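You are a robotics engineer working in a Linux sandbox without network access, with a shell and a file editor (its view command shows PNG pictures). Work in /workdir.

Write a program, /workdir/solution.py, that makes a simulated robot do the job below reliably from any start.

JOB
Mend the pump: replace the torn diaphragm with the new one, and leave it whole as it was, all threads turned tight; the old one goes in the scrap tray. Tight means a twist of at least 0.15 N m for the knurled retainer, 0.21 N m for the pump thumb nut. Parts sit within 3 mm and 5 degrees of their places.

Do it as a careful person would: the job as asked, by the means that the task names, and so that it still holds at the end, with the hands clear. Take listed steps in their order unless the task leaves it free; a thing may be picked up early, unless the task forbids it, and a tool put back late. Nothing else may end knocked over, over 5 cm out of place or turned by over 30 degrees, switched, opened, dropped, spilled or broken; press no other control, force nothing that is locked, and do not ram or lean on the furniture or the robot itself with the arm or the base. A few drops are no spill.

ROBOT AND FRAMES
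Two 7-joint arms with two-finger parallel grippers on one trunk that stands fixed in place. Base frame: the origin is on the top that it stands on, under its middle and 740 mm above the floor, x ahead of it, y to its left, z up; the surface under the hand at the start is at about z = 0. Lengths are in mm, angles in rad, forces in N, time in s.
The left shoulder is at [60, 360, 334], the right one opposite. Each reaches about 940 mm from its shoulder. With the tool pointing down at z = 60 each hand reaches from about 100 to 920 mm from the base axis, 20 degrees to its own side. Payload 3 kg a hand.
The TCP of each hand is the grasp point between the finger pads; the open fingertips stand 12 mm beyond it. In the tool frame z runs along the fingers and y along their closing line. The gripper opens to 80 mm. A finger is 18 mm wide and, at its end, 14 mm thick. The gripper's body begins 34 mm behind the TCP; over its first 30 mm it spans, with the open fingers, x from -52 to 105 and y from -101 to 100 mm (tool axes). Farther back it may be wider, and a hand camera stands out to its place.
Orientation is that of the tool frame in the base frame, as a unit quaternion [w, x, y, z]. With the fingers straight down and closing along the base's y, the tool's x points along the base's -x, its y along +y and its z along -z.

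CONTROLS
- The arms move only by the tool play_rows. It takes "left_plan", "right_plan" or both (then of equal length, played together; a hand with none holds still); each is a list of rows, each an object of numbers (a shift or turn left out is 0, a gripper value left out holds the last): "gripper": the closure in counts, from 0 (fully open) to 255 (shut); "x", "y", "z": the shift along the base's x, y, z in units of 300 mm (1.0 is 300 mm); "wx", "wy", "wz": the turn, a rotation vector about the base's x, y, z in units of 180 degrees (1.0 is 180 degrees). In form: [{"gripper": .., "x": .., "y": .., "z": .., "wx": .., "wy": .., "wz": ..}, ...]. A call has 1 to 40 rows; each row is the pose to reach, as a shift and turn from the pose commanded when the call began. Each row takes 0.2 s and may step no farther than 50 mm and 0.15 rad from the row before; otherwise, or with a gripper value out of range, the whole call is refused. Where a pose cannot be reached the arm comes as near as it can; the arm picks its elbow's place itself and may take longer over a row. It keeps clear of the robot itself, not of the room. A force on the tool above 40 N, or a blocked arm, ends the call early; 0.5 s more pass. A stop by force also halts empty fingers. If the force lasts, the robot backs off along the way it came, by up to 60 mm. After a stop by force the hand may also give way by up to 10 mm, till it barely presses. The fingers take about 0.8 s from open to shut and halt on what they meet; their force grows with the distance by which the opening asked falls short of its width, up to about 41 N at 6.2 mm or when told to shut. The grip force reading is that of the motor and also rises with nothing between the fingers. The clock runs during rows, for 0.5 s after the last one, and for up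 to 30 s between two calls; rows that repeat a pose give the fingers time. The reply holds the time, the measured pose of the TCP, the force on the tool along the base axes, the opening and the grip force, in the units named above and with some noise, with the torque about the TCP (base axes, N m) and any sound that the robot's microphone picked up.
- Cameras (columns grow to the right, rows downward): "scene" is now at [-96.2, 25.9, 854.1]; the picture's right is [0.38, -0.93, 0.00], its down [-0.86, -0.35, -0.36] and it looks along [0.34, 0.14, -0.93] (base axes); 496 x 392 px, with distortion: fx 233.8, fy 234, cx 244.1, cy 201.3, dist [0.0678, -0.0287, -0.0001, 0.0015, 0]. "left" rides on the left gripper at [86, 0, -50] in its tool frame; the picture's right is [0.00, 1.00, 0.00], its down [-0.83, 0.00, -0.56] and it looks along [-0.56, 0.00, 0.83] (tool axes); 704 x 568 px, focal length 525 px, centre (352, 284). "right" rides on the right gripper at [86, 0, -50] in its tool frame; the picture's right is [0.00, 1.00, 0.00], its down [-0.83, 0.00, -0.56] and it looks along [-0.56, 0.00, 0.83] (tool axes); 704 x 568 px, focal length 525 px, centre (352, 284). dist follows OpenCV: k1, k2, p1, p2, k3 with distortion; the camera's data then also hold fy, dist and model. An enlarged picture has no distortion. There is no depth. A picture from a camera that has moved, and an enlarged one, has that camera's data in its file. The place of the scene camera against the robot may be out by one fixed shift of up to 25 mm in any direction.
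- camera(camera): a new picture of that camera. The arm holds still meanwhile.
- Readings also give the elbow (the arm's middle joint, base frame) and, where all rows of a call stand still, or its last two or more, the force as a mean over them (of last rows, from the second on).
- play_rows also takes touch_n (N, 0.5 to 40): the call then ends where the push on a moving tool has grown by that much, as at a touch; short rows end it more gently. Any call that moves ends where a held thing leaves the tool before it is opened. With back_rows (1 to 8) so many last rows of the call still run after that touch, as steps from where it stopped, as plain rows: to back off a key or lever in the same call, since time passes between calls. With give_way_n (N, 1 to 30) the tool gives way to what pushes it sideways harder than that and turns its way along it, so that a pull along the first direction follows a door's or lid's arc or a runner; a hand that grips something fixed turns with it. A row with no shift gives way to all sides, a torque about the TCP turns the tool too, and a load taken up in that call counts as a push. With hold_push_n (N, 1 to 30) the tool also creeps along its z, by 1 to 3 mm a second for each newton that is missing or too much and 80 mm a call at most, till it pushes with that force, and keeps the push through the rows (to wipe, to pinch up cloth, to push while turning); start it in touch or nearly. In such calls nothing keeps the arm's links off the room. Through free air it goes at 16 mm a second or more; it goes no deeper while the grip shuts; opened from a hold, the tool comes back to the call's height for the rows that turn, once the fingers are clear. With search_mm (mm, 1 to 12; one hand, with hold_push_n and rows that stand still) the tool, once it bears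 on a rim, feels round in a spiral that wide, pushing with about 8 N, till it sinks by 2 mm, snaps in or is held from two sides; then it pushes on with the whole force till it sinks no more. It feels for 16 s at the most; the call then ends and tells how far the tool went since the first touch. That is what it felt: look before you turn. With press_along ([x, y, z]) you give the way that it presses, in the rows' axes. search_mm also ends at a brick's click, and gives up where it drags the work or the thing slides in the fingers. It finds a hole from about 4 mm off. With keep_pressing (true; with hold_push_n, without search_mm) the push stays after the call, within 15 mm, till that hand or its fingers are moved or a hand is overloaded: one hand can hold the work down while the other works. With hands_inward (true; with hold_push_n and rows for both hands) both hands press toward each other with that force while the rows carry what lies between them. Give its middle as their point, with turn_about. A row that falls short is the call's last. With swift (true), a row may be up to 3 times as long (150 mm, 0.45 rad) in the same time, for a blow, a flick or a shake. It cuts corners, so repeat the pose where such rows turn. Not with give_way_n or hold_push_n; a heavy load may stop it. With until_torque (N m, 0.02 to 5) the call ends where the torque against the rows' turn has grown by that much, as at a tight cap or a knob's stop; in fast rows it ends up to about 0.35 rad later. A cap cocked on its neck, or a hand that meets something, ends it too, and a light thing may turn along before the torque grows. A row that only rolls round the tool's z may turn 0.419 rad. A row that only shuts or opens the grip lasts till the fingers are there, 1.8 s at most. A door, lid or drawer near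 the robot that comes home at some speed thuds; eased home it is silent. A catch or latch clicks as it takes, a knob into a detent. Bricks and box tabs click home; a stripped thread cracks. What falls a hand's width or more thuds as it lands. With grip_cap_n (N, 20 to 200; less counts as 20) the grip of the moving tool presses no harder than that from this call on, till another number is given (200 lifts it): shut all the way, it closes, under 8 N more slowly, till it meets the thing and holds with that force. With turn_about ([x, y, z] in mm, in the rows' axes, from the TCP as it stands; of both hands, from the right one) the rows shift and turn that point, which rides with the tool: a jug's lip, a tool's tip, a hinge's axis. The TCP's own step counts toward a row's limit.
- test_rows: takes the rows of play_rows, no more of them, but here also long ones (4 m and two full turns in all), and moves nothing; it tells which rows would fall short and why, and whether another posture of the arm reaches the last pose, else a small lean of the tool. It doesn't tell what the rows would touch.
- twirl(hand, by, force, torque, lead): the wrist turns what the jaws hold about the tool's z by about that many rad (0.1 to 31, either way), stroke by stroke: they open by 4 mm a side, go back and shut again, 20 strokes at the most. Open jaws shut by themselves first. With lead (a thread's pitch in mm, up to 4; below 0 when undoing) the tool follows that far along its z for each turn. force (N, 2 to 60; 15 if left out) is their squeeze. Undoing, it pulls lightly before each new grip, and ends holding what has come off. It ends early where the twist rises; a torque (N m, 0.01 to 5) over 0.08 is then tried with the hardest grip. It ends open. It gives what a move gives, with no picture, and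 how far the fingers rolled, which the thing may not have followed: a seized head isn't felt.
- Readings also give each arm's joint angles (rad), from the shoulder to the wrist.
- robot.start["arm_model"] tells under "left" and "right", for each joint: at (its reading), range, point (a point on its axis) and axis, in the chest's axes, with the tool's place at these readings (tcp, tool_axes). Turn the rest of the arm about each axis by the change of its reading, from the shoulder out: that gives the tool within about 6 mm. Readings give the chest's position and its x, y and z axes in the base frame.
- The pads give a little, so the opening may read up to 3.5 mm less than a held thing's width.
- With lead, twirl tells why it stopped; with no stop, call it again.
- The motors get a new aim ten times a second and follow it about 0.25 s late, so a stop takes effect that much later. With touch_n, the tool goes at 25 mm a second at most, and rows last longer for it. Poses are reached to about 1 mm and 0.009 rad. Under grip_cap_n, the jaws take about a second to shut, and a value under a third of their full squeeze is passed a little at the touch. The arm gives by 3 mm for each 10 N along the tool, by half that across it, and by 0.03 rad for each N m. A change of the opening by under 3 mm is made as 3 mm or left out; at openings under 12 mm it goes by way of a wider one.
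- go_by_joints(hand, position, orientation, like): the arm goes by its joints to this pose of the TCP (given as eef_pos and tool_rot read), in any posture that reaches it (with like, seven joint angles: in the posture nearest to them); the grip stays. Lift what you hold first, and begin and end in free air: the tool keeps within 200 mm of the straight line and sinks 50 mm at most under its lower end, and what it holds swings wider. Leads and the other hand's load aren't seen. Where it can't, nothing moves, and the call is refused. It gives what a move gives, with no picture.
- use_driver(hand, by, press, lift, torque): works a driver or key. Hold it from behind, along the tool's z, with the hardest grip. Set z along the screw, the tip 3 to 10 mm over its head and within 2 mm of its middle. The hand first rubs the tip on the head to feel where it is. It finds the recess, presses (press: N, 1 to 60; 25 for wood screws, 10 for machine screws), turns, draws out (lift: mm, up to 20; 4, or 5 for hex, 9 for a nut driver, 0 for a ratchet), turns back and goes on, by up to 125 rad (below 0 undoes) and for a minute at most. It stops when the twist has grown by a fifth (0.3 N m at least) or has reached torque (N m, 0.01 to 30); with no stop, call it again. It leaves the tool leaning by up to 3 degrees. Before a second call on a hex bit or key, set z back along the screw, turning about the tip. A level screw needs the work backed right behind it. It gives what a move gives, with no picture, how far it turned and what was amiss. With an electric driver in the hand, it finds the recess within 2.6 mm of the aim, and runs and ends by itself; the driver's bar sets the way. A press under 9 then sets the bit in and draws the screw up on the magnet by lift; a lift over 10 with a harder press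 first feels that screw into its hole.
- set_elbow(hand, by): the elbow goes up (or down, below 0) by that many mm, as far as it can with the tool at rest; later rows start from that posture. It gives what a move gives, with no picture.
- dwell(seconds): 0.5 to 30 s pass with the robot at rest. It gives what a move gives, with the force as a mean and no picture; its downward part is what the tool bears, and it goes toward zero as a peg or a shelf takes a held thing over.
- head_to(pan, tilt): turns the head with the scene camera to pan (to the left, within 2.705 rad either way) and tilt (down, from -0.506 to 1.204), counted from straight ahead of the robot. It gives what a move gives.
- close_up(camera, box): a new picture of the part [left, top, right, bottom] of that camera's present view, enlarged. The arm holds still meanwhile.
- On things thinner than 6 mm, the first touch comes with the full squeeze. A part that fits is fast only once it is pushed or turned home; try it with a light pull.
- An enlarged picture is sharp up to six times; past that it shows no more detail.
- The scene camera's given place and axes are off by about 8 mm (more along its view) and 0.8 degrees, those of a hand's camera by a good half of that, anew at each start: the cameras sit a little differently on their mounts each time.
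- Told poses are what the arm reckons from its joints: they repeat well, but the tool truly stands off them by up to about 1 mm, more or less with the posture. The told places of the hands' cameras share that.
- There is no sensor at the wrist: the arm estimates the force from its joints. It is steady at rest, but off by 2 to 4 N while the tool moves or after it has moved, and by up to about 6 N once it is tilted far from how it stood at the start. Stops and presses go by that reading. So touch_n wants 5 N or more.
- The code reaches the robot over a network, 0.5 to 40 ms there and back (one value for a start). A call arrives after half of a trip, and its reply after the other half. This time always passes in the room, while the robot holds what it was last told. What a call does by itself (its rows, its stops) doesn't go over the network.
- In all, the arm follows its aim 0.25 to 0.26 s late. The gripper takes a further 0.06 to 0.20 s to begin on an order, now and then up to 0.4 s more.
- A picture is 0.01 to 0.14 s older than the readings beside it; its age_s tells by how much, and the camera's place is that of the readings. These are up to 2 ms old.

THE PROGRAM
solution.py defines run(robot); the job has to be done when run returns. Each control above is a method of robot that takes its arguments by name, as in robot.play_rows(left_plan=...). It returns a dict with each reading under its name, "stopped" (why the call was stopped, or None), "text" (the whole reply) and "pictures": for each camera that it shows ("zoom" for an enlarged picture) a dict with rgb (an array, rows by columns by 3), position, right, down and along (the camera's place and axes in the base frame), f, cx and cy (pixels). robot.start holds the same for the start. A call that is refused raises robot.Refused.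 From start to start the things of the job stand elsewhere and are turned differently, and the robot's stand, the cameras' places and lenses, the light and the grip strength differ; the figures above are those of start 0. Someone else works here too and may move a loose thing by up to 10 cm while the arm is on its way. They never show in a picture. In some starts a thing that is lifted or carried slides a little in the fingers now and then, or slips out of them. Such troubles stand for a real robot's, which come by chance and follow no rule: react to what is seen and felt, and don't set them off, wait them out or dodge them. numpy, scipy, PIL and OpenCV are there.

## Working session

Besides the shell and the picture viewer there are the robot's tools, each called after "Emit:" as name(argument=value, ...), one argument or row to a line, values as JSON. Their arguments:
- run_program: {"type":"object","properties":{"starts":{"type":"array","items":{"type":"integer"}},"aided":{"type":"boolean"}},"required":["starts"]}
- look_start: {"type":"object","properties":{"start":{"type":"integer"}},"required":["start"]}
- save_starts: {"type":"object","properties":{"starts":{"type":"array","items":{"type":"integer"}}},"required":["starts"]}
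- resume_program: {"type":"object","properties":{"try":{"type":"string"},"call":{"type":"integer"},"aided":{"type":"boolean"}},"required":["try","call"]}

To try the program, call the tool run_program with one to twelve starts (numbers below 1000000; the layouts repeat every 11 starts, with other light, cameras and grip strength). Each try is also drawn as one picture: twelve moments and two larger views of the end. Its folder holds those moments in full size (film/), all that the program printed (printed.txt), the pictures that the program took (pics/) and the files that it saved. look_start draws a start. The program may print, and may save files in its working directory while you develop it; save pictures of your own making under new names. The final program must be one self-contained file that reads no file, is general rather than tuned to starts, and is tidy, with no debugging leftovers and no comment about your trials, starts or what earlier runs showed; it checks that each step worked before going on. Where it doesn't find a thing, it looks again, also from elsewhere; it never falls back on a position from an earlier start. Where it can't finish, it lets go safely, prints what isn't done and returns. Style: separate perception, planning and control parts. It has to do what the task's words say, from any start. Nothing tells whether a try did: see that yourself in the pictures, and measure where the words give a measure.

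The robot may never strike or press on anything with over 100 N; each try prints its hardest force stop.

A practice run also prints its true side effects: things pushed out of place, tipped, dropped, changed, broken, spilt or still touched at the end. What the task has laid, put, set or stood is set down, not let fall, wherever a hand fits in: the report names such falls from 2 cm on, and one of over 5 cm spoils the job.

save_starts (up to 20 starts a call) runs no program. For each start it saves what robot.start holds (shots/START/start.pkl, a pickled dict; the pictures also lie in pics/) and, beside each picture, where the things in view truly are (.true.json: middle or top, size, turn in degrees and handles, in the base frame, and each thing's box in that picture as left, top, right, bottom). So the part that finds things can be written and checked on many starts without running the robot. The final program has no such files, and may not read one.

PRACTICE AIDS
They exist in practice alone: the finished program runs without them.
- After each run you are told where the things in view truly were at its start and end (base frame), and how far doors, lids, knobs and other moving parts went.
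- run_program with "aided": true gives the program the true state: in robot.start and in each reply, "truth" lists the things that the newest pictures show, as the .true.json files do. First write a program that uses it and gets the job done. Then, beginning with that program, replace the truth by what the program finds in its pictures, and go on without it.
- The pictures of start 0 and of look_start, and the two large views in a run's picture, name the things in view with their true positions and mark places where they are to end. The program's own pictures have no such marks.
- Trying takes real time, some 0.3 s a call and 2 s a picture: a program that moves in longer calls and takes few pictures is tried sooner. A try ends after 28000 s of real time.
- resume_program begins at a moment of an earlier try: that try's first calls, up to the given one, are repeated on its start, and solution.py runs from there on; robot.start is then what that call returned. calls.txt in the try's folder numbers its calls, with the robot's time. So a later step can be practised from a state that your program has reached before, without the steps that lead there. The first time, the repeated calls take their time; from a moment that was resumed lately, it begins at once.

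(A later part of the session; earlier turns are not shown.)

Emit:
run_program(
  starts=[11,12,13,14,15,16,17,18,19,20,21],
  aided=true,
)

```text
start 11: the program ran to its end; ended at 1597 s after 933 calls; force stops 0; side effects: none; picture: runs/026_start11/film.png
truly, at the start (base frame, mm): pump body middle [163.0, 174.0, 71.0], turned -131.0 degrees; new diaphragm middle [223.0, 505.0, 22.0], turned -86.0 degrees; chamber plate middle [192.0, 208.0, 90.0], turned -131.0 degrees; valve plate middle [192.0, 208.0, 102.0], turned -131.0 degrees; head gasket middle [192.0, 208.0, 109.0], turned -131.0 degrees; pump head middle [185.0, 214.0, 121.0], turned -131.0 degrees; pump thumb nut middle [221.0, 241.0, 139.0], turned -131.0 degrees; pump thumb nut middle [163.0, 175.0, 139.0], turned -131.0 degrees; pump scrap top [162.0, -61.0, 4.0], turned -120.0 degrees; pump leaflet middle [444.0, 209.0, 133.0], turned -76.0 degrees; blue hose plug middle [426.0, 742.0, 15.0], turned -179.0 degrees; green hose plug middle [460.0, 742.0, 15.0], turned -179.0 degrees; blue hose plug middle [388.0, 742.0, 15.0], turned -177.0 degrees; green hose plug middle [498.0, 742.0, 15.0], turned 0.0 degrees; red hose plug middle [354.0, 742.0, 15.0], turned -180.0 degrees; red hose plug middle [316.0, 742.0, 15.0], turned 0.0 degrees
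truly, at the end (base frame, mm): pump body middle [146.0, 150.0, 71.0], turned -132.0 degrees; new diaphragm middle [176.0, 183.0, 80.0], turned 137.0 degrees; chamber plate middle [175.0, 183.0, 90.0], turned -132.0 degrees; valve plate middle [176.0, 183.0, 102.0], turned -132.0 degrees; head gasket middle [176.0, 183.0, 109.0], turned -132.0 degrees; pump head middle [168.0, 189.0, 121.0], turned -132.0 degrees; knurled retainer middle [176.0, 183.0, 88.0], turned -76.0 degrees; pump thumb nut middle [205.0, 216.0, 139.0], turned -167.0 degrees; pump thumb nut middle [147.0, 150.0, 139.0], turned -44.0 degrees; torn diaphragm middle [162.0, -52.0, 6.0], turned 171.0 degrees; pump scrap top [160.0, -63.0, 4.0], turned -120.0 degrees; teal t-shirt middle [353.0, -337.0, 36.0], its own corners (two of the hem, then the upper outer ends) [[357.0, -417.0, 5.0], [349.0, -344.0, 5.0], [451.0, -288.0, 5.0], [276.0, -392.0, 5.0]], the middle of its top edge [376.0, -253.0, 9.0], 20% lying open; soft goods tote middle [362.0, -340.0, 45.0], turned -90.0 degrees; red hose plug middle [316.0, 742.0, 15.0], turned 0.0 degrees; red hose plug middle [354.0, 742.0, 15.0], turned -180.0 degrees; yellow hose plug middle [282.0, 742.0, 15.0], turned -178.0 degrees

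start 12: the program ran to its end; ended at 1454 s after 784 calls; force stops 0; side effects: none; picture: runs/026_start12/film.png
truly, at the start (base frame, mm): pump body middle [144.0, 142.0, 71.0], turned -76.0 degrees; new diaphragm middle [160.0, 484.0, 22.0], turned -108.0 degrees; chamber plate middle [133.0, 185.0, 90.0], turned -76.0 degrees; head gasket middle [133.0, 185.0, 109.0], turned -76.0 degrees; pump head middle [123.0, 183.0, 121.0], turned -76.0 degrees; pump thumb nut middle [123.0, 228.0, 139.0], turned -76.0 degrees; pump thumb nut middle [144.0, 143.0, 139.0], turned -76.0 degrees; pump scrap top [182.0, -117.0, 4.0], turned -102.0 degrees; pump leaflet middle [478.0, 218.0, 133.0], turned -80.0 degrees; blue hose plug middle [388.0, 692.0, 15.0], turned -177.0 degrees; red hose plug middle [354.0, 692.0, 15.0], turned -180.0 degrees; blue hose plug middle [426.0, 692.0, 15.0], turned -179.0 degrees
truly, at the end (base frame, mm): pump body middle [143.0, 140.0, 71.0], turned -76.0 degrees; new diaphragm middle [133.0, 183.0, 80.0], turned 138.0 degrees; chamber plate middle [132.0, 184.0, 90.0], turned -76.0 degrees; head gasket middle [132.0, 184.0, 109.0], turned -76.0 degrees; pump head middle [123.0, 181.0, 121.0], turned -76.0 degrees; pump thumb nut middle [122.0, 226.0, 139.0], turned -97.0 degrees; pump thumb nut middle [143.0, 141.0, 139.0], turned -25.0 degrees; torn diaphragm middle [189.0, -109.0, 6.0], turned -151.0 degrees; pump scrap top [182.0, -117.0, 4.0], turned -102.0 degrees; teal t-shirt middle [353.0, -387.0, 36.0], its own corners (two of the hem, then the upper outer ends) [[357.0, -466.0, 5.0], [349.0, -394.0, 5.0], [451.0, -338.0, 5.0], [276.0, -442.0, 5.0]], the middle of its top edge [376.0, -303.0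, 9.0], 20% lying open; soft goods tote middle [362.0, -390.0, 45.0], turned -90.0 degrees; red hose plug middle [354.0, 692.0, 15.0], turned -180.0 degrees; sensor hose board middle [362.0, 766.0, 4.0], turned -90.0 degrees; red hose middle [335.0, 784.0, 11.0]; yellow hose middle [262.0, 783.0, 11.0]; blue hose middle [407.0, 784.0, 11.0]

start 13: the program ran to its end; ended at 1506 s after 821 calls; force stops 0; side effects: none; picture: runs/026_start13/film.png
truly, at the start (base frame, mm): pump body middle [176.0, 100.0, 71.0], turned -60.0 degrees; new diaphragm middle [217.0, 489.0, 22.0], turned -105.0 degrees; chamber plate middle [154.0, 139.0, 90.0], turned -60.0 degrees; valve plate middle [154.0, 139.0, 102.0], turned -60.0 degrees; head gasket middle [154.0, 139.0, 109.0], turned -60.0 degrees; pump head middle [145.0, 134.0, 121.0], turned -60.0 degrees; pump thumb nut middle [132.0, 177.0, 139.0], turned -60.0 degrees; pump thumb nut middle [175.0, 101.0, 139.0], turned -60.0 degrees; pump leaflet middle [480.0, 223.0, 133.0], turned -79.0 degrees; green hose plug middle [460.0, 692.0, 15.0], turned -179.0 degrees; green hose plug middle [498.0, 692.0, 15.0], turned 0.0 degrees; blue hose plug middle [426.0, 692.0, 15.0], turned -179.0 degrees; blue hose plug middle [388.0, 692.0, 15.0], turned -177.0 degrees; red hose plug middle [354.0, 692.0, 15.0], turned -180.0 degrees; red hose plug middle [316.0, 692.0, 15.0], turned 0.0 degrees; yellow hose plug middle [282.0, 692.0, 15.0], turned -178.0 degrees
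truly, at the end (base frame, mm): pump body middle [177.0, 96.0, 71.0], turned -61.0 degrees; new diaphragm middle [156.0, 135.0, 80.0], turned -173.0 degrees; chamber plate middle [156.0, 135.0, 90.0], turned -61.0 degrees; valve plate middle [155.0, 135.0, 102.0], turned -61.0 degrees; head gasket middle [155.0, 135.0, 109.0], turned -61.0 degrees; pump head middle [147.0, 130.0, 121.0], turned -61.0 degrees; pump thumb nut middle [134.0, 174.0, 139.0], turned -101.0 degrees; pump thumb nut middle [177.0, 97.0, 139.0], turned 9.0 degrees; torn diaphragm middle [140.0, -118.0, 6.0], turned -165.0 degrees; pump scrap top [136.0, -129.0, 4.0], turned -119.0 degrees; teal t-shirt middle [353.0, -387.0, 36.0], its own corners (two of the hem, then the upper outer ends) [[357.0, -466.0, 5.0], [349.0, -394.0, 5.0], [451.0, -338.0, 5.0], [276.0, -442.0, 5.0]], the middle of its top edge [376.0, -303.0, 9.0], 20% lying open; soft goods tote middle [362.0, -390.0, 45.0], turned -90.0 degrees; red hose plug middle [316.0, 692.0, 15.0], turned 0.0 degrees; red hose plug middle [354.0, 692.0, 15.0], turned -180.0 degrees; yellow hose plug middle [282.0, 692.0, 15.0], turned -178.0 degrees; blue hose plug middle [388.0, 692.0, 15.0], turned -177.0 degrees

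start 14: the program ran to its end; ended at 1484 s after 801 calls; force stops 0; side effects: none; picture: runs/026_start14/film.png
truly, at the start (base frame, mm): pump body middle [226.0, 144.0, 71.0], turned -47.0 degrees; new diaphragm middle [234.0, 503.0, 22.0], turned -76.0 degrees; chamber plate middle [195.0, 177.0, 90.0], turned -47.0 degrees; valve plate middle [195.0, 177.0, 102.0], turned -47.0 degrees; head gasket middle [195.0, 177.0, 109.0], turned -47.0 degrees; pump head middle [188.0, 170.0, 121.0], turned -47.0 degrees; pump thumb nut middle [165.0, 209.0, 139.0], turned -47.0 degrees; pump thumb nut middle [225.0, 145.0, 139.0], turned -47.0 degrees; pump scrap top [129.0, -132.0, 4.0], turned -97.0 degrees; pump leaflet middle [505.0, 194.0, 133.0], turned -94.0 degrees; blue hose plug middle [426.0, 692.0, 15.0], turned -179.0 degrees; blue hose plug middle [388.0, 692.0, 15.0], turned -177.0 degrees; green hose plug middle [460.0, 692.0, 15.0], turned -179.0 degrees; spares board middle [190.0, 534.0, 14.0], turned -76.0 degrees; green hose plug middle [498.0, 692.0, 15.0], turned 0.0 degrees
truly, at the end (base frame, mm): pump body middle [228.0, 142.0, 71.0], turned -47.0 degrees; new diaphragm middle [197.0, 174.0, 80.0], turned -128.0 degrees; chamber plate middle [197.0, 174.0, 90.0], turned -47.0 degrees; valve plate middle [197.0, 174.0, 102.0], turned -47.0 degrees; head gasket middle [197.0, 174.0, 109.0], turned -47.0 degrees; pump head middle [190.0, 167.0, 121.0], turned -48.0 degrees; pump thumb nut middle [167.0, 207.0, 139.0], turned -89.0 degrees; pump thumb nut middle [227.0, 142.0, 139.0], turned 21.0 degrees; torn diaphragm middle [117.0, -126.0, 6.0], turned 177.0 degrees; pump scrap top [117.0, -133.0, 4.0],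 turned -93.0 degrees; teal t-shirt middle [353.0, -387.0, 36.0], its own corners (two of the hem, then the upper outer ends) [[357.0, -466.0, 5.0], [349.0, -394.0, 5.0], [451.0, -338.0, 5.0], [276.0, -442.0, 5.0]], the middle of its top edge [376.0, -303.0, 9.0], 20% lying open; soft goods tote middle [362.0, -390.0, 45.0], turned -90.0 degrees; sensor hose board middle [362.0, 766.0, 4.0], turned -90.0 degrees; spares board middle [189.0, 535.0, 14.0], turned -76.0 degrees

start 15: the program ran to its end; ended at 720 s after 344 calls; force stops 0; side effects: none; picture: runs/026_start15/film.png
truly, at the start (base frame, mm): pump body middle [112.0, 191.0, 71.0], turned -150.0 degrees; new diaphragm middle [182.0, 499.0, 22.0], turned -94.0 degrees; chamber plate middle [151.0, 214.0, 90.0], turned -150.0 degrees; valve plate middle [151.0, 214.0, 102.0], turned -150.0 degrees; head gasket middle [151.0, 214.0, 109.0], turned -150.0 degrees; pump head middle [146.0, 223.0, 121.0], turned -150.0 degrees; pump thumb nut middle [189.0, 236.0, 139.0], turned -150.0 degrees; pump thumb nut middle [113.0, 192.0, 139.0], turned -150.0 degrees; pump scrap top [184.0, -112.0, 4.0], turned -73.0 degrees; pump leaflet middle [488.0, 170.0, 133.0], turned -90.0 degrees
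truly, at the end (base frame, mm): pump body middle [247.0, 86.0, 71.0], turned -76.0 degrees; new diaphragm middle [235.0, 130.0, 80.0], turned 177.0 degrees; chamber plate middle [608.0, -231.0, 8.0], turned -90.0 degrees; valve plate middle [521.0, -171.0, 5.0], turned -90.0 degrees; head gasket middle [424.0, -141.0, 22.0], turned -90.0 degrees; pump head middle [414.0, -141.0, 10.0], turned -89.0 degrees; knurled retainer middle [577.0, -89.0, 7.0], turned -51.0 degrees; pump thumb nut middle [352.0, -170.0, 9.0], turned -91.0 degrees; pump thumb nut middle [312.0, -110.0, 9.0], turned -108.0 degrees; torn diaphragm middle [189.0, -104.0, 6.0], turned -152.0 degrees; pump scrap top [184.0, -114.0, 4.0], turned -74.0 degrees; teal t-shirt middle [353.0, -387.0, 36.0], its own corners (two of the hem, then the upper outer ends) [[357.0, -466.0, 5.0], [349.0, -394.0, 5.0], [451.0, -338.0, 5.0], [276.0, -442.0, 5.0]], the middle of its top edge [376.0, -303.0, 9.0], 20% lying open; soft goods tote middle [362.0, -390.0, 45.0], turned -90.0 degrees; red hose plug middle [316.0, 692.0, 15.0], turned 0.0 degrees; red hose plug middle [354.0, 692.0, 15.0], turned -180.0 degrees; yellow hose plug middle [282.0, 692.0, 15.0], turned -178.0 degrees

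start 16: the program ran to its end; ended at 1520 s after 873 calls; force stops 0; side effects: none; picture: runs/026_start16/film.png
truly, at the start (base frame, mm): pump body middle [161.0, 175.0, 71.0], turned -106.0 degrees; new diaphragm middle [232.0, 508.0, 22.0], turned -86.0 degrees; chamber plate middle [173.0, 218.0, 90.0], turned -106.0 degrees; valve plate middle [173.0, 218.0, 102.0], turned -106.0 degrees; head gasket middle [173.0, 218.0, 109.0], turned -106.0 degrees; pump head middle [164.0, 221.0, 121.0], turned -106.0 degrees; pump thumb nut middle [186.0, 260.0, 139.0], turned -106.0 degrees; pump thumb nut middle [161.0, 176.0, 139.0], turned -106.0 degrees; pump scrap top [144.0, -67.0, 4.0], turned -100.0 degrees; pump leaflet middle [443.0, 269.0, 133.0], turned -84.0 degrees; blue hose plug middle [388.0, 742.0, 15.0], turned -177.0 degrees; red hose plug middle [354.0, 742.0, 15.0], turned -180.0 degrees; blue hose plug middle [426.0, 742.0, 15.0], turned -179.0 degrees; red hose plug middle [316.0, 742.0, 15.0], turned 0.0 degrees
truly, at the end (base frame, mm): pump body middle [160.0, 170.0, 71.0], turned -106.0 degrees; new diaphragm middle [173.0, 214.0, 80.0], turned 165.0 degrees; chamber plate middle [172.0, 214.0, 90.0], turned -107.0 degrees; valve plate middle [173.0, 214.0, 102.0], turned -106.0 degrees; head gasket middle [173.0, 214.0, 109.0], turned -106.0 degrees; pump head middle [163.0, 216.0, 121.0], turned -106.0 degrees; pump thumb nut middle [184.0, 256.0, 139.0], turned -158.0 degrees; pump thumb nut middle [161.0, 171.0, 139.0], turned -14.0 degrees; torn diaphragm middle [150.0, -56.0, 6.0], turned 172.0 degrees; pump scrap top [143.0, -67.0, 4.0], turned -100.0 degrees; teal t-shirt middle [353.0, -337.0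, 36.0], its own corners (two of the hem, then the upper outer ends) [[357.0, -416.0, 5.0], [349.0, -344.0, 5.0], [451.0, -288.0, 5.0], [276.0, -392.0, 5.0]], the middle of its top edge [376.0, -253.0, 9.0], 20% lying open; soft goods tote middle [362.0, -340.0, 45.0], turned -90.0 degrees; red hose plug middle [354.0, 742.0, 15.0], turned -180.0 degrees; blue hose plug middle [388.0, 742.0, 15.0], turned -177.0 degrees; blue hose plug middle [426.0, 742.0, 15.0], turned -179.0 degrees; spares board middle [194.0, 546.0, 14.0], turned -86.0 degrees

start 17: the program ran to its end; ended at 1579 s after 949 calls; force stops 0; side effects: none; picture: runs/026_start17/film.png
truly, at the start (base frame, mm): pump body middle [206.0, 155.0, 71.0], turned -52.0 degrees; new diaphragm middle [210.0, 470.0, 22.0], turned -110.0 degrees; chamber plate middle [178.0, 190.0, 90.0], turned -52.0 degrees; valve plate middle [178.0, 190.0, 102.0], turned -52.0 degrees; head gasket middle [178.0, 190.0, 109.0], turned -52.0 degrees; pump head middle [170.0, 184.0, 121.0], turned -52.0 degrees; pump thumb nut middle [151.0, 224.0, 139.0], turned -52.0 degrees; pump thumb nut middle [205.0, 155.0, 139.0], turned -52.0 degrees; pump leaflet middle [485.0, 188.0, 133.0], turned -86.0 degrees
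truly, at the end (base frame, mm): pump body middle [207.0, 153.0, 71.0], turned -51.0 degrees; new diaphragm middle [179.0, 188.0, 80.0], turned -162.0 degrees; chamber plate middle [178.0, 188.0, 90.0], turned -52.0 degrees; valve plate middle [179.0, 189.0, 102.0], turned -52.0 degrees; head gasket middle [179.0, 188.0, 109.0], turned -52.0 degrees; pump head middle [171.0, 182.0, 121.0], turned -52.0 degrees; pump thumb nut middle [151.0, 223.0, 139.0], turned -83.0 degrees; pump thumb nut middle [206.0, 154.0, 139.0], turned 15.0 degrees; torn diaphragm middle [144.0, -107.0, 6.0], turned -122.0 degrees; pump scrap top [140.0, -116.0, 4.0], turned -93.0 degrees; teal t-shirt middle [353.0, -387.0, 36.0], its own corners (two of the hem, then the upper outer ends) [[357.0, -466.0, 5.0], [349.0, -394.0, 5.0], [451.0, -338.0, 5.0], [276.0, -442.0, 5.0]], the middle of its top edge [376.0, -303.0, 9.0], 20% lying open; soft goods tote middle [362.0, -390.0, 45.0], turned -90.0 degrees; red hose plug middle [316.0, 692.0, 15.0], turned 0.0 degrees; red hose plug middle [354.0, 692.0, 15.0], turned -180.0 degrees; yellow hose plug middle [282.0, 692.0, 15.0], turned -178.0 degrees; blue hose plug middle [388.0, 692.0, 15.0], turned -177.0 degrees

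start 18: the program ran to its end; ended at 886 s after 422 calls; force stops 3, the hardest at 64 N; side effects: none; picture: runs/026_start18/film.png
truly, at the start (base frame, mm): pump body middle [147.0, 150.0, 71.0], turned -99.0 degrees; chamber plate middle [154.0, 195.0, 90.0], turned -99.0 degrees; head gasket middle [154.0, 195.0, 109.0], turned -99.0 degrees; pump head middle [144.0, 196.0, 121.0], turned -99.0 degrees; pump thumb nut middle [160.0, 238.0, 139.0], turned -99.0 degrees; pump thumb nut middle [147.0, 151.0, 139.0], turned -99.0 degrees; pump scrap top [155.0, -106.0, 4.0], turned -70.0 degrees; pump leaflet middle [505.0, 159.0, 133.0], turned -84.0 degrees; blue hose plug middle [426.0, 692.0, 15.0], turned -179.0 degrees; green hose plug middle [460.0, 692.0, 15.0], turned -179.0 degrees; blue hose plug middle [388.0, 692.0, 15.0], turned -177.0 degrees; green hose plug middle [498.0, 692.0, 15.0], turned 0.0 degrees; red hose plug middle [354.0, 692.0, 15.0], turned -180.0 degrees; red hose plug middle [316.0, 692.0, 15.0], turned 0.0 degrees; yellow hose plug middle [282.0, 692.0, 15.0], turned -178.0 degrees; sensor hose board middle [362.0, 766.0, 4.0], turned -90.0 degrees
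truly, at the end (base frame, mm): pump body middle [234.0, 66.0, 71.0], turned -69.0 degrees; new diaphragm middle [218.0, 107.0, 80.0], turned -151.0 degrees; chamber plate middle [654.0, -265.0, 8.0], turned -89.0 degrees; valve plate middle [496.0, -169.0, 5.0], turned -90.0 degrees; head gasket middle [401.0, -129.0, 22.0], turned -90.0 degrees; pump head middle [391.0, -129.0, 10.0], turned -90.0 degrees; knurled retainer middle [218.0, 107.0, 88.0], turned -4.0 degrees; pump thumb nut middle [352.0, -171.0, 9.0], turned -109.0 degrees; pump thumb nut middle [289.0, -100.0, 9.0], turned -110.0 degrees; torn diaphragm middle [159.0, -96.0, 6.0], turned -147.0 degrees; pump scrap top [155.0, -106.0, 4.0], turned -70.0 degrees; teal t-shirt middle [353.0, -387.0, 36.0], its own corners (two of the hem, then the upper outer ends) [[357.0, -466.0, 5.0], [349.0, -394.0, 5.0], [451.0, -338.0, 5.0], [276.0, -442.0, 5.0]], the middle of its top edge [376.0, -303.0, 9.0], 20% lying open; soft goods tote middle [362.0, -390.0, 45.0], turned -90.0 degrees

start 19: the program ran to its end; ended at 1323 s after 716 calls; force stops 0; side effects: none; picture: runs/026_start19/film.png
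truly, at the start (base frame, mm): pump body middle [235.0, 79.0, 71.0], turned -83.0 degrees; new diaphragm middle [208.0, 511.0, 22.0], turned -66.0 degrees; chamber plate middle [229.0, 124.0, 90.0], turned -83.0 degrees; head gasket middle [229.0, 124.0, 109.0], turned -83.0 degrees; pump head middle [219.0, 122.0, 121.0], turned -83.0 degrees; pump thumb nut middle [224.0, 167.0, 139.0], turned -83.0 degrees; pump thumb nut middle [235.0, 80.0, 139.0], turned -83.0 degrees; pump scrap top [127.0, -140.0, 4.0], turned -90.0 degrees; pump leaflet middle [498.0, 214.0, 133.0], turned -78.0 degrees
truly, at the end (base frame, mm): pump body middle [235.0, 79.0, 71.0], turned -82.0 degrees; new diaphragm middle [229.0, 123.0, 80.0], turned -159.0 degrees; chamber plate middle [228.0, 124.0, 90.0], turned -83.0 degrees; head gasket middle [228.0, 124.0, 109.0], turned -82.0 degrees; pump head middle [218.0, 122.0, 121.0], turned -82.0 degrees; pump thumb nut middle [223.0, 167.0, 139.0], turned -75.0 degrees; pump thumb nut middle [234.0, 80.0, 139.0], turned -15.0 degrees; torn diaphragm middle [129.0, -129.0, 6.0], turned -165.0 degrees; pump scrap top [127.0, -140.0, 4.0], turned -90.0 degrees; teal t-shirt middle [353.0, -387.0, 36.0], its own corners (two of the hem, then the upper outer ends) [[357.0, -466.0, 5.0], [349.0, -394.0, 5.0], [451.0, -338.0, 5.0], [276.0, -442.0, 5.0]], the middle of its top edge [376.0, -303.0, 9.0], 20% lying open; soft goods tote middle [362.0, -390.0, 45.0], turned -90.0 degrees; red hose plug middle [316.0, 692.0, 15.0], turned 0.0 degrees; red hose plug middle [354.0, 692.0, 15.0], turned -180.0 degrees; yellow hose plug middle [282.0, 692.0, 15.0], turned -178.0 degrees; blue hose plug middle [388.0, 692.0, 15.0], turned -177.0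 degrees; yellow hose plug middle [244.0, 692.0, 15.0], turned -179.0 degrees

start 20: the program ran to its end; ended at 1358 s after 702 calls; force stops 0; side effects: none; picture: runs/026_start20/film.png
truly, at the start (base frame, mm): pump body middle [187.0, 120.0, 71.0], turned -120.0 degrees; new diaphragm middle [221.0, 490.0, 22.0], turned -97.0 degrees; chamber plate middle [210.0, 159.0, 90.0], turned -120.0 degrees; valve plate middle [210.0, 159.0, 102.0], turned -120.0 degrees; head gasket middle [210.0, 159.0, 109.0], turned -120.0 degrees; pump head middle [201.0, 164.0, 121.0], turned -120.0 degrees; pump thumb nut middle [232.0, 197.0, 139.0], turned -120.0 degrees; pump thumb nut middle [188.0, 120.0, 139.0], turned -120.0 degrees; pump leaflet middle [498.0, 192.0, 133.0], turned -87.0 degrees; spares board middle [191.0, 534.0, 14.0], turned -97.0 degrees; yellow hose plug middle [282.0, 692.0, 15.0], turned -178.0 degrees; red hose plug middle [316.0, 692.0, 15.0], turned 0.0 degrees; yellow hose plug middle [244.0, 692.0, 15.0], turned -179.0 degrees; red hose plug middle [354.0, 692.0, 15.0], turned -180.0 degrees; blue hose plug middle [388.0, 692.0, 15.0], turned -177.0 degrees
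truly, at the end (base frame, mm): pump body middle [185.0, 118.0, 71.0], turned -119.0 degrees; new diaphragm middle [207.0, 158.0, 80.0], turned 164.0 degrees; chamber plate middle [207.0, 158.0, 90.0], turned -120.0 degrees; valve plate middle [207.0, 158.0, 102.0], turned -119.0 degrees; head gasket middle [207.0, 158.0, 109.0], turned -120.0 degrees; pump head middle [198.0, 162.0, 121.0], turned -120.0 degrees; knurled retainer middle [207.0, 158.0, 88.0], turned -65.0 degrees; pump thumb nut middle [228.0, 196.0, 139.0], turned 171.0 degrees; pump thumb nut middle [186.0, 119.0, 139.0], turned -45.0 degrees; torn diaphragm middle [157.0, -100.0, 6.0], turned -145.0 degrees; pump scrap top [151.0, -109.0, 4.0], turned -106.0 degrees; teal t-shirt middle [353.0, -387.0, 36.0], its own corners (two of the hem, then the upper outer ends) [[357.0, -466.0, 5.0], [349.0, -394.0, 5.0], [451.0, -338.0, 5.0], [276.0, -442.0, 5.0]], the middle of its top edge [376.0, -303.0, 9.0], 20% lying open; soft goods tote middle [362.0, -390.0, 45.0], turned -90.0 degrees; red hose plug middle [316.0, 692.0, 15.0], turned 0.0 degrees; red hose plug middle [354.0, 692.0, 15.0], turned -180.0 degrees; yellow hose plug middle [282.0, 692.0, 15.0], turned -178.0 degrees

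start 21: the program ran to its end; ended at 301 s after 153 calls; force stops 0; side effects: none; picture: runs/026_start21/film.png
truly, at the start (base frame, mm): pump body middle [207.0, 282.0, 71.0], turned -95.0 degrees; new diaphragm middle [159.0, 479.0, 22.0], turned -108.0 degrees; chamber plate middle [211.0, 327.0, 90.0], turned -95.0 degrees; valve plate middle [211.0, 327.0, 102.0], turned -95.0 degrees; head gasket middle [211.0, 327.0, 109.0], turned -95.0 degrees; pump head middle [201.0, 328.0, 121.0], turned -95.0 degrees; pump thumb nut middle [215.0, 371.0, 139.0], turned -95.0 degrees; pump thumb nut middle [207.0, 283.0, 139.0], turned -95.0 degrees; pump scrap top [153.0, -134.0, 4.0], turned -98.0 degrees; pump leaflet middle [457.0, 220.0, 133.0], turned -93.0 degrees; yellow hose plug middle [244.0, 692.0, 15.0], turned -179.0 degrees; yellow hose middle [262.0, 783.0, 11.0]; yellow hose plug middle [282.0, 692.0, 15.0], turned -178.0 degrees; red hose plug middle [316.0, 692.0, 15.0], turned 0.0 degrees; red hose middle [335.0, 784.0, 11.0]; red hose plug middle [354.0, 692.0, 15.0], turned -180.0 degrees
truly, at the end (base frame, mm): pump body middle [221.0, 78.0, 71.0], turned -89.0 degrees; new diaphragm middle [159.0, 479.0, 22.0], turned -108.0 degrees; chamber plate middle [220.0, 123.0, 90.0], turned -89.0 degrees; valve plate middle [220.0, 123.0, 103.0], turned -89.0 degrees; head gasket middle [220.0, 123.0, 109.0], turned -89.0 degrees; pump head middle [210.0, 123.0, 121.0], turned -89.0 degrees; pump thumb nut middle [219.0, 167.0, 139.0], turned -89.0 degrees; pump thumb nut middle [283.0, -89.0, 15.0], turned -159.0 degrees; pump scrap top [153.0, -134.0, 4.0], turned -98.0 degrees; teal t-shirt middle [353.0,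 -387.0, 36.0], its own corners (two of the hem, then the upper outer ends) [[357.0, -466.0, 5.0], [349.0, -394.0, 5.0], [451.0, -338.0, 5.0], [276.0, -442.0, 5.0]], the middle of its top edge [376.0, -303.0, 9.0], 20% lying open; soft goods tote middle [362.0, -390.0, 45.0], turned -90.0 degrees; red hose plug middle [316.0, 692.0, 15.0], turned 0.0 degrees; red hose plug middle [354.0, 692.0, 15.0], turned -180.0 degrees; yellow hose plug middle [282.0, 692.0, 15.0], turned -178.0 degrees; blue hose plug middle [388.0, 692.0, 15.0], turned -177.0 degrees; yellow hose plug middle [244.0, 692.0, 15.0], turned -179.0 degrees
```

```bash
cd /workdir; for s in 11 12 13 14 15 16 17 18 19 20 21; do echo == $s; grep -n "PRINT\|REFUSED" runs/026_start$s/log.txt | cut -c1-170; done; ls runs/026_start12/ | grep -v "^ck"
```

```text
== 11
349:  565.4 PRINT Trouble: the views of the new diaphragm do not agree.
1141: 1561.0 PRINT Trouble: the right arm did not get there: out of reach.
1144: 1564.8 PRINT Trouble: the right arm did not get there: out of reach.
1165: 1588.4 PRINT Trouble: the right arm did not get there: out of reach.
1166: 1588.4 PRINT Giving up at 20 put the pump back in its place that went wrong too often
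== 12
1006: 1447.0 PRINT The pump is mended.
== 13
1041: 1499.7 PRINT The pump is mended.
== 14
284:  488.0 PRINT Trouble: the retainer slipped out of the fingers.
452:  674.9 PRINT Trouble: the retainer slipped out of the fingers.
483:  701.4 PRINT Trouble: the retainer is held askew.
1063: 1478.0 PRINT The pump is mended.
== 15
418:  652.3 PRINT Trouble: the fingers shut to 18 mm, not 26 mm.
444:  671.6 PRINT Trouble: the right arm did not get there: stopped in row 3 (right hand): the arm was blocked (forearm on something outside); the commanded pose is now t
470:  691.7 PRINT Trouble: the right arm did not get there: stopped in row 3 (right hand): the arm was blocked (forearm on something outside); the commanded pose is now t
496:  710.9 PRINT Trouble: the right arm did not get there: stopped in row 3 (right hand): the arm was blocked (forearm on something outside); the commanded pose is now t
497:  710.9 PRINT Giving up at 11 fit the retainer that went wrong too often
== 16
1095: 1513.0 PRINT The pump is mended.
== 17
539:  860.7 PRINT Trouble: the fingers shut to 40 mm, not 48 mm.
1182: 1572.7 PRINT The pump is mended.
== 18
521:  836.1 PRINT Trouble: the fingers met something on their way down.
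541:  851.8 PRINT Trouble: the right arm did not get there: stopped in row 8 (right hand): the force on the tool passed its limit at 40 N (the readings are from after the
560:  867.0 PRINT Trouble: the right arm did not get there: stopped in row 15 (right hand): the force on the tool passed its limit at 55 N (the readings are from after th
578:  880.2 PRINT Trouble: the right arm did not get there: stopped in row 15 (right hand): the force on the tool passed its limit at 64 N (the readings are from after th
579:  880.2 PRINT Giving up at 12 fit the chamber plate that went wrong too often
== 19
929: 1314.8 PRINT The pump is mended.
== 20
365:  576.1 PRINT Trouble: the left arm did not get there: out of reach.
928: 1351.1 PRINT The pump is mended.
== 21
94:  158.7 PRINT Trouble: the thumb nut slipped out of the fingers.
179:  252.5 PRINT Trouble: the thumb nut is not as expected.
204:  272.1 PRINT Trouble: the thumb nut is not as expected.
233:  294.2 PRINT Trouble: the thumb nut is not as expected.
234:  294.2 PRINT Giving up at 1 take off the thumb nut that went wrong too often
calls.txt
film
film.png
log.txt
pics
printed.txt
solution.py
```

```bash
cd /workdir && cat > dev/lg.sh <<'EOF'
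#!/bin/bash
# lg.sh run from to  (regex), compact log view
sed -n "/$2/,/$3/p" /workdir/runs/$1/log.txt | grep -v "seek_near\|camera" | sed -e 's/stopped in row \([0-9]*\) ([a-z]* hand): /STOP\1 /' -e 's/the force on the tool changed by as much as was asked.*/touch/' -e 's/the torque.*/torque/' -e 's/ \[\([-0-9.]*, \)\{6\}[-0-9.]*\]//' -e 's/  */ /g' -e 's/ play / /' -e 's/, / /g' | cut -c1-${4:-170}
EOF
chmod +x dev/lg.sh; dev/lg.sh 026_start12 "STEP 9" "STEP 11"
```

```text
 526.4 STEP 9 fetch the new diaphragm cpu 35
 527.5 #225 r 2 [197.4 -90.6 185.3] y-117.0 t6.7 F [-0.9 0.7 -0.8] Tz -0.05 w 64.0 
 531.3 #227 r 16 [399.9 -429.9 330.0] y179.9 t0.2 F [-0.3 0.5 -2.1] Tz -0.01 w 64.0 
 536.2 #229 l 21 [330.8 610.0 334.3] y60.4 t0.3 F [0.2 -0.4 2.0] Tz 0.07 w 79.9 
 537.5 #230 l 4 [331.0 609.9 330.3] y45.0 t0.4 F [-0.6 0.0 1.5] Tz 0.05 w 79.9 
 537.5 find new diaphragm [161.0 490.9 20.0] y0.0 t0.0 TRUTH [160.0 484.0 20.0] y-108 t0 [ 0. 0.2 -3.3]
 537.5 pick_up_close new diaphragm
 539.0 #232 l 1 [331.0 609.9 330.3] y45.2 t0.4 F [-0.6 0.1 1.5] Tz 0.05 w 79.9 
 543.9 #234 l 21 [302.7 650.4 333.5] y-159.3 t0.4 F [0.4 -0.8 0.1] Tz 0.03 w 79.9 
 546.4 #235 l 10 [297.1 658.7 189.5] y-128.6 t0.4 F [-0.2 -0.2 1.1] Tz 0.06 w 79.9 
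 549.1 #236 go_b l 0 [305.9 718.0 159.1] y-42.1 t26.1 F [0.4 0.0 0.4] Tz -0.09 w 79.9 
 551.6 #237 go_b l 0 [226.0 565.7 96.2] y49.5 t1.6 F [0.0 0.9 0.4] Tz -0.02 w 79.9 
 553.1 #239 l 5 [194.4 534.4 75.1] y75.5 t4.4 F [0.9 -0.2 -0.2] Tz 0.06 w 79.9 
 555.3 #241 l 8 [194.4 534.4 74.9] y29.6 t4.7 F [0.5 -1.3 0.2] Tz 0.03 w 79.9 
 556.9 #243 l 5 [170.1 502.7 52.4] y52.6 t9.1 F [0.1 -0.6 -1.4] Tz 0.03 w 79.9 
 556.9 measure new diaphragm [159.4 484.2 20.0] y0.0 t0.0 TRUTH [160.0 484.0 20.0] y-108 t0 [ 0.2 1.7 -1.6]
 558.4 #245 l 3 [159.2 485.1 43.6] y51.5 t10.1 F [1.3 -0.3 -0.4] Tz 0.03 w 79.9 
 560.8 #246 l 9 t [159.5 484.8 25.2] y51.5 t10.1 F [0.1 -0.1 2.0] Tz 0.06 w 79.9 
 561.9 #247 l 1 [159.5 484.8 25.2] y51.5 t10.1 F [0.1 -0.1 2.0] Tz 0.05 w 50.3 
 561.9 took [0.4 0.0 -5.2] y0.0 t10.1
 563.4 #248 l 5 [159.3 484.5 45.3] y51.5 t10.1 F [0.6 -0.9 -1.6] Tz 0.05 w 50.3 
 565.3 #249 l 7 [226.2 566.4 96.8] y49.9 t1.4 F [0.0 -2.1 0.1] Tz 0.04 w 50.3 
 566.6 #250 go_b l 0 [238.8 663.6 111.7] y14.5 t17.4 F [0.4 -2.5 -1.2] Tz 0.08 w 50.3 
 567.9 #251 go_b l 0 [282.8 713.0 144.3] y-23.2 t25.3 F [-0.2 -0.2 -0.7] Tz 0.05 w 50.3 
 569.4 #252 go_b l 0 [323.2 711.7 171.1] y-61.1 t24.3 F [0.4 0.4 -0.5] Tz -0.14 w 50.3 
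 570.8 #253 go_b l 0 [329.7 683.3 184.4] y-96.6 t15.5 F [0.3 0.4 -1.6] Tz 0.0 w 50.3 
 572.3 #254 go_b l 0 [296.3 658.2 189.6] y-128.4 t0.2 F [1.5 -0.7 -1.4] Tz 0.13 w 50.3 
 572.3 park new diaphragm
 576.3 #256 l 17 [399.9 249.8 339.9] y-180.0 t0.1 F [-0.4 1.1 0.7] Tz 0.02 w 50.3 
 581.1 #258 l 21 [261.3 -138.3 185.0] y103.2 t2.9 F [0.9 -1.1 -0.5] Tz 0.04 w 50.3 
 586.0 #259 l 21 [304.6 -134.1 185.1] y-58.5 t8.9 F [-0.4 -0.8 0.4] Tz 0.1 w 50.3 
 588.5 #260 l 10 [312.5 -134.3 101.1] y-89.4 t10.0 F [0.6 -0.1 2.1] Tz -0.02 w 50.3 
 590.2 #261 l 5 [311.1 -120.2 36.9] y-88.9 t10.7 F [0.0 -1.3 0.2] Tz -0.04 w 50.3 
 592.8 #262 l 18 t [310.3 -120.7 22.3] y-88.9 t10.6 F [-0.2 -0.1 1.7] Tz -0.05 w 50.3 STOP10 touch
 593.5 #263 l 1 [310.4 -121.0 22.2] y-88.9 t10.6 F [-0.8 1.4 6.3] Tz -0.06 w 50.3 
 594.6 #264 l 2 [309.9 -120.8 22.3] y-88.8 t11.1 F [0.1 -0.6 -0.2] Tz -0.01 w 64.4 
 596.3 #265 l 6 [310.3 -134.8 101.3] y-88.7 t10.7 F [0.4 0.0 -1.9] Tz 0.09 w 64.4 
 596.3 expect new diaphragm [310.4 -120.3 17.0] y-88.9 t0.0 TRUTH [311.0 -120.0 17.0] y112 t0 
 598.3 #267 l 7 [310.4 -134.6 185.1] y-88.7 t10.7 F [0.4 0.3 -1.4] Tz -0.02 w 64.4 
 603.2 #269 l 21 [269.1 -137.8 185.1] y65.5 t5.1 F [0.8 -1.0 -0.6] Tz 0.01 w 64.4 
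 607.9 #270 l 21 [334.1 93.4 277.8] y-179.2 t1.1 F [-0.5 -1.5 -0.4] Tz 0.04 w 64.4 
 609.6 #271 l 6 [398.0 249.2 339.8] y-179.2 t0.8 F [-0.7 -1.7 -0.7] Tz -0.01 w 64.4 
 612.7 #273 l 12 [329.0 609.6 380.0] y-144.7 t0.7 F [0.1 -2.4 -0.8] Tz -0.03 w 64.4 
 612.7 STEP 10 fit the new diaphragm cpu 37
 612.7 pick_up new diaphragm
 617.5 #275 r 21 [310.3 -120.5 169.2] y-67.0 t0.4 F [-1.2 0.1 -0.6] Tz 0.08 w 64.0 
 619.0 #276 r 5 [310.2 -119.9 103.6] y-67.0 t0.4 F [-2.1 0.4 0.0] Tz 0.02 w 64.0 
 619.8 #277 r 1 [310.2 -120.0 103.6] y-67.0 t0.4 F [-2.1 0.4 0.0] Tz 0.03 w 64.0 
 619.8 expect new diaphragm [309.2 -119.4 17.0] y-89.6 t0.0 TRUTH [311.0 -120.0 17.0] y112 t0 
 621.2 #279 r 4 [309.1 -120.0 53.6] y-67.0 t0.4 F [-0.5 0.2 -0.7] Tz 0.12 w 64.0 
 624.7 #280 r 15 t [309.4 -119.6 23.8] y-67.0 t0.3 F [-0.1 0.5 -0.2] Tz 0.04 w 64.0 
 625.8 #281 r 1 [309.4 -119.6 23.8] y-67.0 t0.3 F [-0.1 0.6 -0.3] Tz 0.04 w 50.7 
 625.8 took [-0.3 0.0 -6.8] y0.0 t0.0
 628.7 #282 r 12 [308.8 -119.5 185.2] y-67.0 t0.3 F [-1.2 -0.3 -1.3] Tz 0.06 w 50.7 
 628.7 fit new diaphragm
 631.7 #284 r 12 [213.4 105.8 110.7] y-20.3 t0.3 F [-0.3 0.7 -0.1] Tz 0.14 w 50.7 
 632.6 #285 r 2 [213.8 106.6 108.8] y-20.3 t0.4 F [-1.0 -0.8 -0.6] Tz 0.11 w 50.7 
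 634.9 #286 r 8 t [214.2 106.7 95.4] y-20.3 t0.4 F [-0.8 -1.5 -0.5] Tz 0.12 w 50.7 STOP8 touch
 635.6 #287 r 1 [214.1 106.8 95.2] y-20.3 t0.4 F [-1.7 -3.1 4.5] Tz 0.1 w 50.7 
 638.1 #288 r 10 [213.9 106.2 93.3] y-20.3 t0.4 F [-2.5 -0.1 -0.2] Tz 0.08 w 50.7 
 638.8 #289 r 1 t [213.8 106.2 93.3] y-20.3 t0.4 F [-0.9 1.1 -0.3] Tz 0.08 w 50.7 
 638.8 push_home new diaphragm
 639.7 #290 r 2 [213.8 106.2 93.3] y-20.3 t0.4 F [-0.6 1.1 -0.4] Tz 0.11 w 50.7 
 641.5 #291 r 7 t [213.6 106.6 84.7] y-20.3 t0.4 F [-0.1 -0.7 -0.6] Tz 0.09 w 50.7 STOP6 touch
 642.2 #292 r 1 [213.6 106.7 84.6] y-20.3 t0.2 F [-0.6 -2.5 3.8] Tz 0.09 w 50.7 
 643.3 #293 r 2 [213.6 106.7 84.5] y-20.3 t0.2 F [0.0 0.0 -0.5] Tz 0.08 w 64.8 
 643.3 inspect new diaphragm
 645.0 #294 r 6 [213.3 106.3 165.2] y-20.3 t0.2 F [-0.1 -0.1 -1.1] Tz 0.05 w 64.8 
 645.0 expect pump [213.5 107.1 0.0] y-55.3 t0.0 TRUTH [213.8 106.3 0.0] y-56 t0 
 645.0 STEP 11 fit the retainer cpu 38
```

```bash
cd /workdir && dev/lg.sh 026_start12 "STEP 11" "STEP 13" 125 | awk 'NR<32 || NR>62'
```

```text
 645.0 STEP 11 fit the retainer cpu 38
 645.0 pick_up retainer
 650.2 #297 r 21 [552.2 -169.2 112.8] y-90.0 t0.1 F [-0.5 0.5 1.5] Tz 0.05 w 64.8 
 651.1 #298 r 2 [551.6 -169.9 95.3] y-90.0 t0.1 F [-0.8 0.3 -0.8] Tz 0.15 w 64.8 
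 652.2 #299 r 1 [551.6 -169.9 95.3] y-90.0 t0.1 F [-0.7 0.4 -0.8] Tz 0.16 w 39.6 
 652.2 expect retainer [551.4 -169.2 0.0] y-89.8 t0.0 TRUTH [552.0 -170.0 0.0] y-63 t0 
 653.6 #301 r 4 [551.0 -169.6 45.1] y-90.0 t0.1 F [-1.0 1.0 -0.7] Tz 0.19 w 39.6 
 657.1 #302 r 15 t [551.3 -169.5 14.5] y-90.0 t0.2 F [-0.7 1.0 0.0] Tz 0.19 w 39.6 
 658.7 #303 r 1 [551.3 -169.4 14.6] y-90.0 t0.1 F [-0.5 0.8 -0.1] Tz 0.14 w 25.5 
 658.7 took [-0.2 0.0 -14.6] y0.0 t0.0
 661.9 #304 r 13 [551.6 -169.4 185.2] y-90.0 t0.2 F [0.5 0.0 -1.4] Tz 0.03 w 25.5 
 661.9 fit retainer
 666.6 #306 r 21 [213.8 107.2 134.6] y-12.5 t0.1 F [-0.8 0.1 -1.7] Tz 0.2 w 25.5 
 667.6 #307 r 2 [213.7 107.1 118.0] y-12.5 t0.2 F [-1.2 0.7 -1.3] Tz 0.16 w 25.5 
 668.5 #308 r 2 [213.4 107.3 117.0] y-12.5 t0.1 F [-0.7 -0.8 -0.9] Tz 0.09 w 25.5 
 670.7 #309 r 10 t [213.8 106.3 102.7] y-12.6 t0.2 F [-1.2 -1.8 -0.3] Tz 0.2 w 25.5 STOP9 touch
 671.4 #310 r 1 [213.8 106.4 102.7] y-12.5 t0.2 F [-4.0 -5.4 6.6] Tz 0.19 w 25.5 
 674.0 #311 r 10 [213.8 106.3 102.7] y-12.5 t0.2 F [-3.3 -4.9 5.4] Tz 0.2 w 25.5 
 675.2 #312 r 2 t [213.8 106.3 102.3] y-12.6 t0.2 F [-1.0 -0.3 -0.6] Tz 0.2 w 25.5 STOP2 touch
 675.9 #313 r 1 [213.8 106.4 102.3] y-12.5 t0.3 F [-3.3 -4.7 5.2] Tz 0.18 w 25.5 
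 677.2 #314 r 4 [214.5 106.7 102.0] y-98.3 t0.2 F [0.8 -3.5 3.8] Tz 0.05 w 25.5 
 678.0 #315 r 1 [214.5 106.7 102.0] y-98.3 t0.2 F [2.5 1.0 -8.1] Tz 0.08 w 25.5 
 678.0 start True turns 0.24
 681.5 #316 r 9 [213.6 106.4 101.7] y-12.2 t0.5 F [-1.7 -2.0 -1.1] Tz 0.14 w 25.5 
 682.8 #317 r 4 u [214.8 106.9 101.5] y-98.8 t0.2 F [3.9 1.7 -1.7] Tz 0.07 w 25.5 
 686.1 #318 r 9 [213.9 106.2 101.9] y-12.2 t0.3 F [-0.8 0.2 -0.6] Tz 0.03 w 25.9 
 687.4 #319 r 4 u [214.6 106.7 101.6] y-98.8 t0.2 F [1.0 3.3 -0.6] Tz 0.08 w 25.9 
 690.6 #320 r 9 [213.6 106.2 101.4] y-12.6 t0.3 F [0.1 0.4 -1.0] Tz -0.02 w 25.9 
 691.9 #321 r 4 u [214.6 106.9 101.4] y-98.8 t0.1 F [1.7 3.6 -1.6] Tz 0.05 w 25.9 
 694.9 #322 r 9 [213.8 106.2 100.9] y-12.2 t0.3 F [-1.1 -0.2 -1.5] Tz 0.07 w 26.3 
 696.3 #323 r 4 u [214.8 106.8 101.0] y-98.3 t0.2 F [-0.7 0.7 -1.3] Tz 0.11 w 26.3 
 770.5 #355 r 4 u [214.3 106.0 98.5] y-98.3 t0.2 F [-1.5 0.8 -1.8] Tz 0.15 w 25.5 
 774.5 #356 r 9 [214.7 105.7 99.0] y-12.4 t0.1 F [-0.6 -0.5 -0.1] Tz 0.02 w 25.5 
 775.9 #357 r 4 u [214.2 105.3 98.8] y-98.5 t0.2 F [-0.8 1.1 -0.3] Tz -0.07 w 25.5 
 779.5 #358 r 9 [214.6 105.6 98.8] y-12.6 t0.5 F [0.0 0.5 -0.8] Tz 0.16 w 25.5 
 780.8 #359 r 4 u [214.1 105.3 98.6] y-98.4 t0.4 F [-2.3 -0.1 -1.4] Tz 0.17 w 25.5 
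 783.9 #360 r 9 [214.2 105.6 98.6] y-12.2 t0.2 F [0.8 2.1 0.5] Tz 0.1 w 25.9 
 786.6 #361 r 11 u [214.1 105.5 98.5] y-98.4 t0.1 F [-0.8 0.6 -1.6] Tz 0.01 w 25.9 
 790.0 #362 r 9 [214.3 105.5 98.9] y-12.3 t0.1 F [-0.1 1.3 -1.0] Tz 0.15 w 25.9 
 792.7 #363 r 11 u [214.1 105.3 98.7] y-98.6 t0.1 F [-0.7 0.8 -0.6] Tz 0.02 w 25.9 
 795.8 #364 r 9 [214.5 105.4 98.9] y-12.4 t0.2 F [-1.2 1.5 -1.3] Tz -0.01 w 25.9 
 796.9 #365 r 11 u [214.5 105.2 99.0] y-27.2 t0.3 F [-0.7 -1.9 3.4] Tz 0.02 w 25.9 STOP4 torque
 798.9 #366 r 6 [213.7 105.8 98.7] y-55.3 t0.2 F [0.0 0.4 -0.9] Tz 0.0 w 35.9 
 799.8 #367 r 1 [213.8 105.9 98.7] y-55.4 t0.2 F [0.1 0.2 -0.1] Tz 0.04 w 25.5 
 800.5 #368 r 1 [213.8 105.9 98.7] y-55.8 t0.2 F [0.3 -0.6 -0.4] Tz 0.2 w 25.5 
 801.2 #369 r 1 [213.8 105.9 98.7] y-56.5 t0.2 F [-1.4 -0.9 1.5] Tz 0.34 w 25.5 
 802.1 #370 r 1 [213.7 105.9 98.6] y-56.9 t0.2 F [-0.8 0.1 -0.2] Tz -0.04 w 35.5 
 802.1 tighten True turns 6.02
 802.1 do_up None turns 6.60
 802.1 inspect retainer
 804.4 #371 r 9 [212.9 107.7 178.8] y-12.5 t0.2 F [-1.7 0.2 -0.9] Tz 0.02 w 35.5 
 804.4 expect pump [213.9 106.9 0.0] y-54.1 t0.0 TRUTH [213.8 106.3 0.0] y-56 t0 
 804.4 STEP 12 fit the chamber plate cpu 39
 804.4 pick_up chamber plate
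 809.5 #374 r 21 [528.0 -70.2 96.7] y-72.8 t0.3 F [-0.2 0.1 -0.9] Tz 0.11 w 35.5 
 810.7 #375 r 1 [527.9 -70.2 96.7] y-72.8 t0.3 F [-0.1 0.1 -0.9] Tz 0.12 w 69.6 
 810.7 expect chamber plate [528.1 -70.8 0.0] y-72.8 t0.0 TRUTH [529.0 -71.0 0.0] y-73 t0 
 812.1 #377 r 4 [527.7 -70.7 47.2] y-72.8 t0.3 F [0.5 0.8 0.1] Tz 0.05 w 69.6 
 815.6 #378 r 15 t [527.9 -70.1 17.3] y-72.8 t0.3 F [-0.3 0.1 -0.4] Tz 0.1 w 69.6 
 816.8 #379 r 1 [527.4 -70.9 17.6] y-72.8 t0.3 F [0.1 1.6 0.0] Tz 0.1 w 55.9 
 816.8 took [0.2 0.0 -17.6] y0.0 t0.0
 819.9 #380 r 13 [527.5 -70.9 185.1] y-72.8 t0.3 F [-0.2 0.9 -3.4] Tz 0.12 w 55.9 
 819.9 fit chamber plate
 823.2 #382 r 14 [212.9 107.0 174.0] y-54.1 t0.1 F [-0.8 1.5 -2.6] Tz 0.07 w 55.9 
 823.2 hold [0.3 -0.0 -17.3] y-0.0 t1.0 -> [213.0 106.7 156.7] y-54.1 t0.9 TRUTH [214.0 106.0 156.0] y-54 t0
 824.2 #384 r 2 [214.0 107.0 171.4] y-54.1 t1.0 F [-0.7 -0.3 -3.1] Tz 0.08 w 55.9 
 826.4 #385 r 8 t [213.6 106.9 157.3] y-54.3 t0.7 F [-2.0 0.0 1.7] Tz -0.01 w 55.9 
 828.9 #386 r 10 [213.6 106.2 154.9] y-54.3 t1.1 F [-2.2 -1.4 -1.4] Tz -0.04 w 55.9 
 828.9 push_home chamber plate
 829.8 #387 r 2 [213.6 106.2 154.9] y-54.3 t1.1 F [-2.2 -1.4 -1.4] Tz -0.05 w 55.9 
 836.4 #388 r 31 t [213.0 107.0 100.0] y-54.3 t1.0 F [-2.8 -0.1 -2.9] Tz -0.06 w 55.9 STOP31 touch
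 837.1 #389 r 1 [213.0 107.0 99.5] y-54.4 t0.9 F [-3.9 -4.9 2.2] Tz -0.15 w 55.9 
 837.1 hold [0.8 -0.3 -17.5] y-0.1 t2.3 -> [213.0 106.4 82.0] y-54.5 t1.3 TRUTH [214.0 106.0 82.0] y-55 t0
 838.5 #391 r 2 [213.8 107.7 99.2] y-54.3 t1.0 F [-1.5 -0.4 -1.7] Tz 0.03 w 69.9 
 838.5 inspect chamber plate
 840.2 #392 r 6 [213.5 106.9 178.3] y-54.2 t0.2 F [-0.8 0.2 -0.2] Tz 0.02 w 69.9 
 840.2 expect pump [213.1 106.9 0.0] y-54.5 t0.0 TRUTH [213.8 106.3 0.0] y-56 t0 
 840.2 STEP 13 fit the valve plate cpu 40
```

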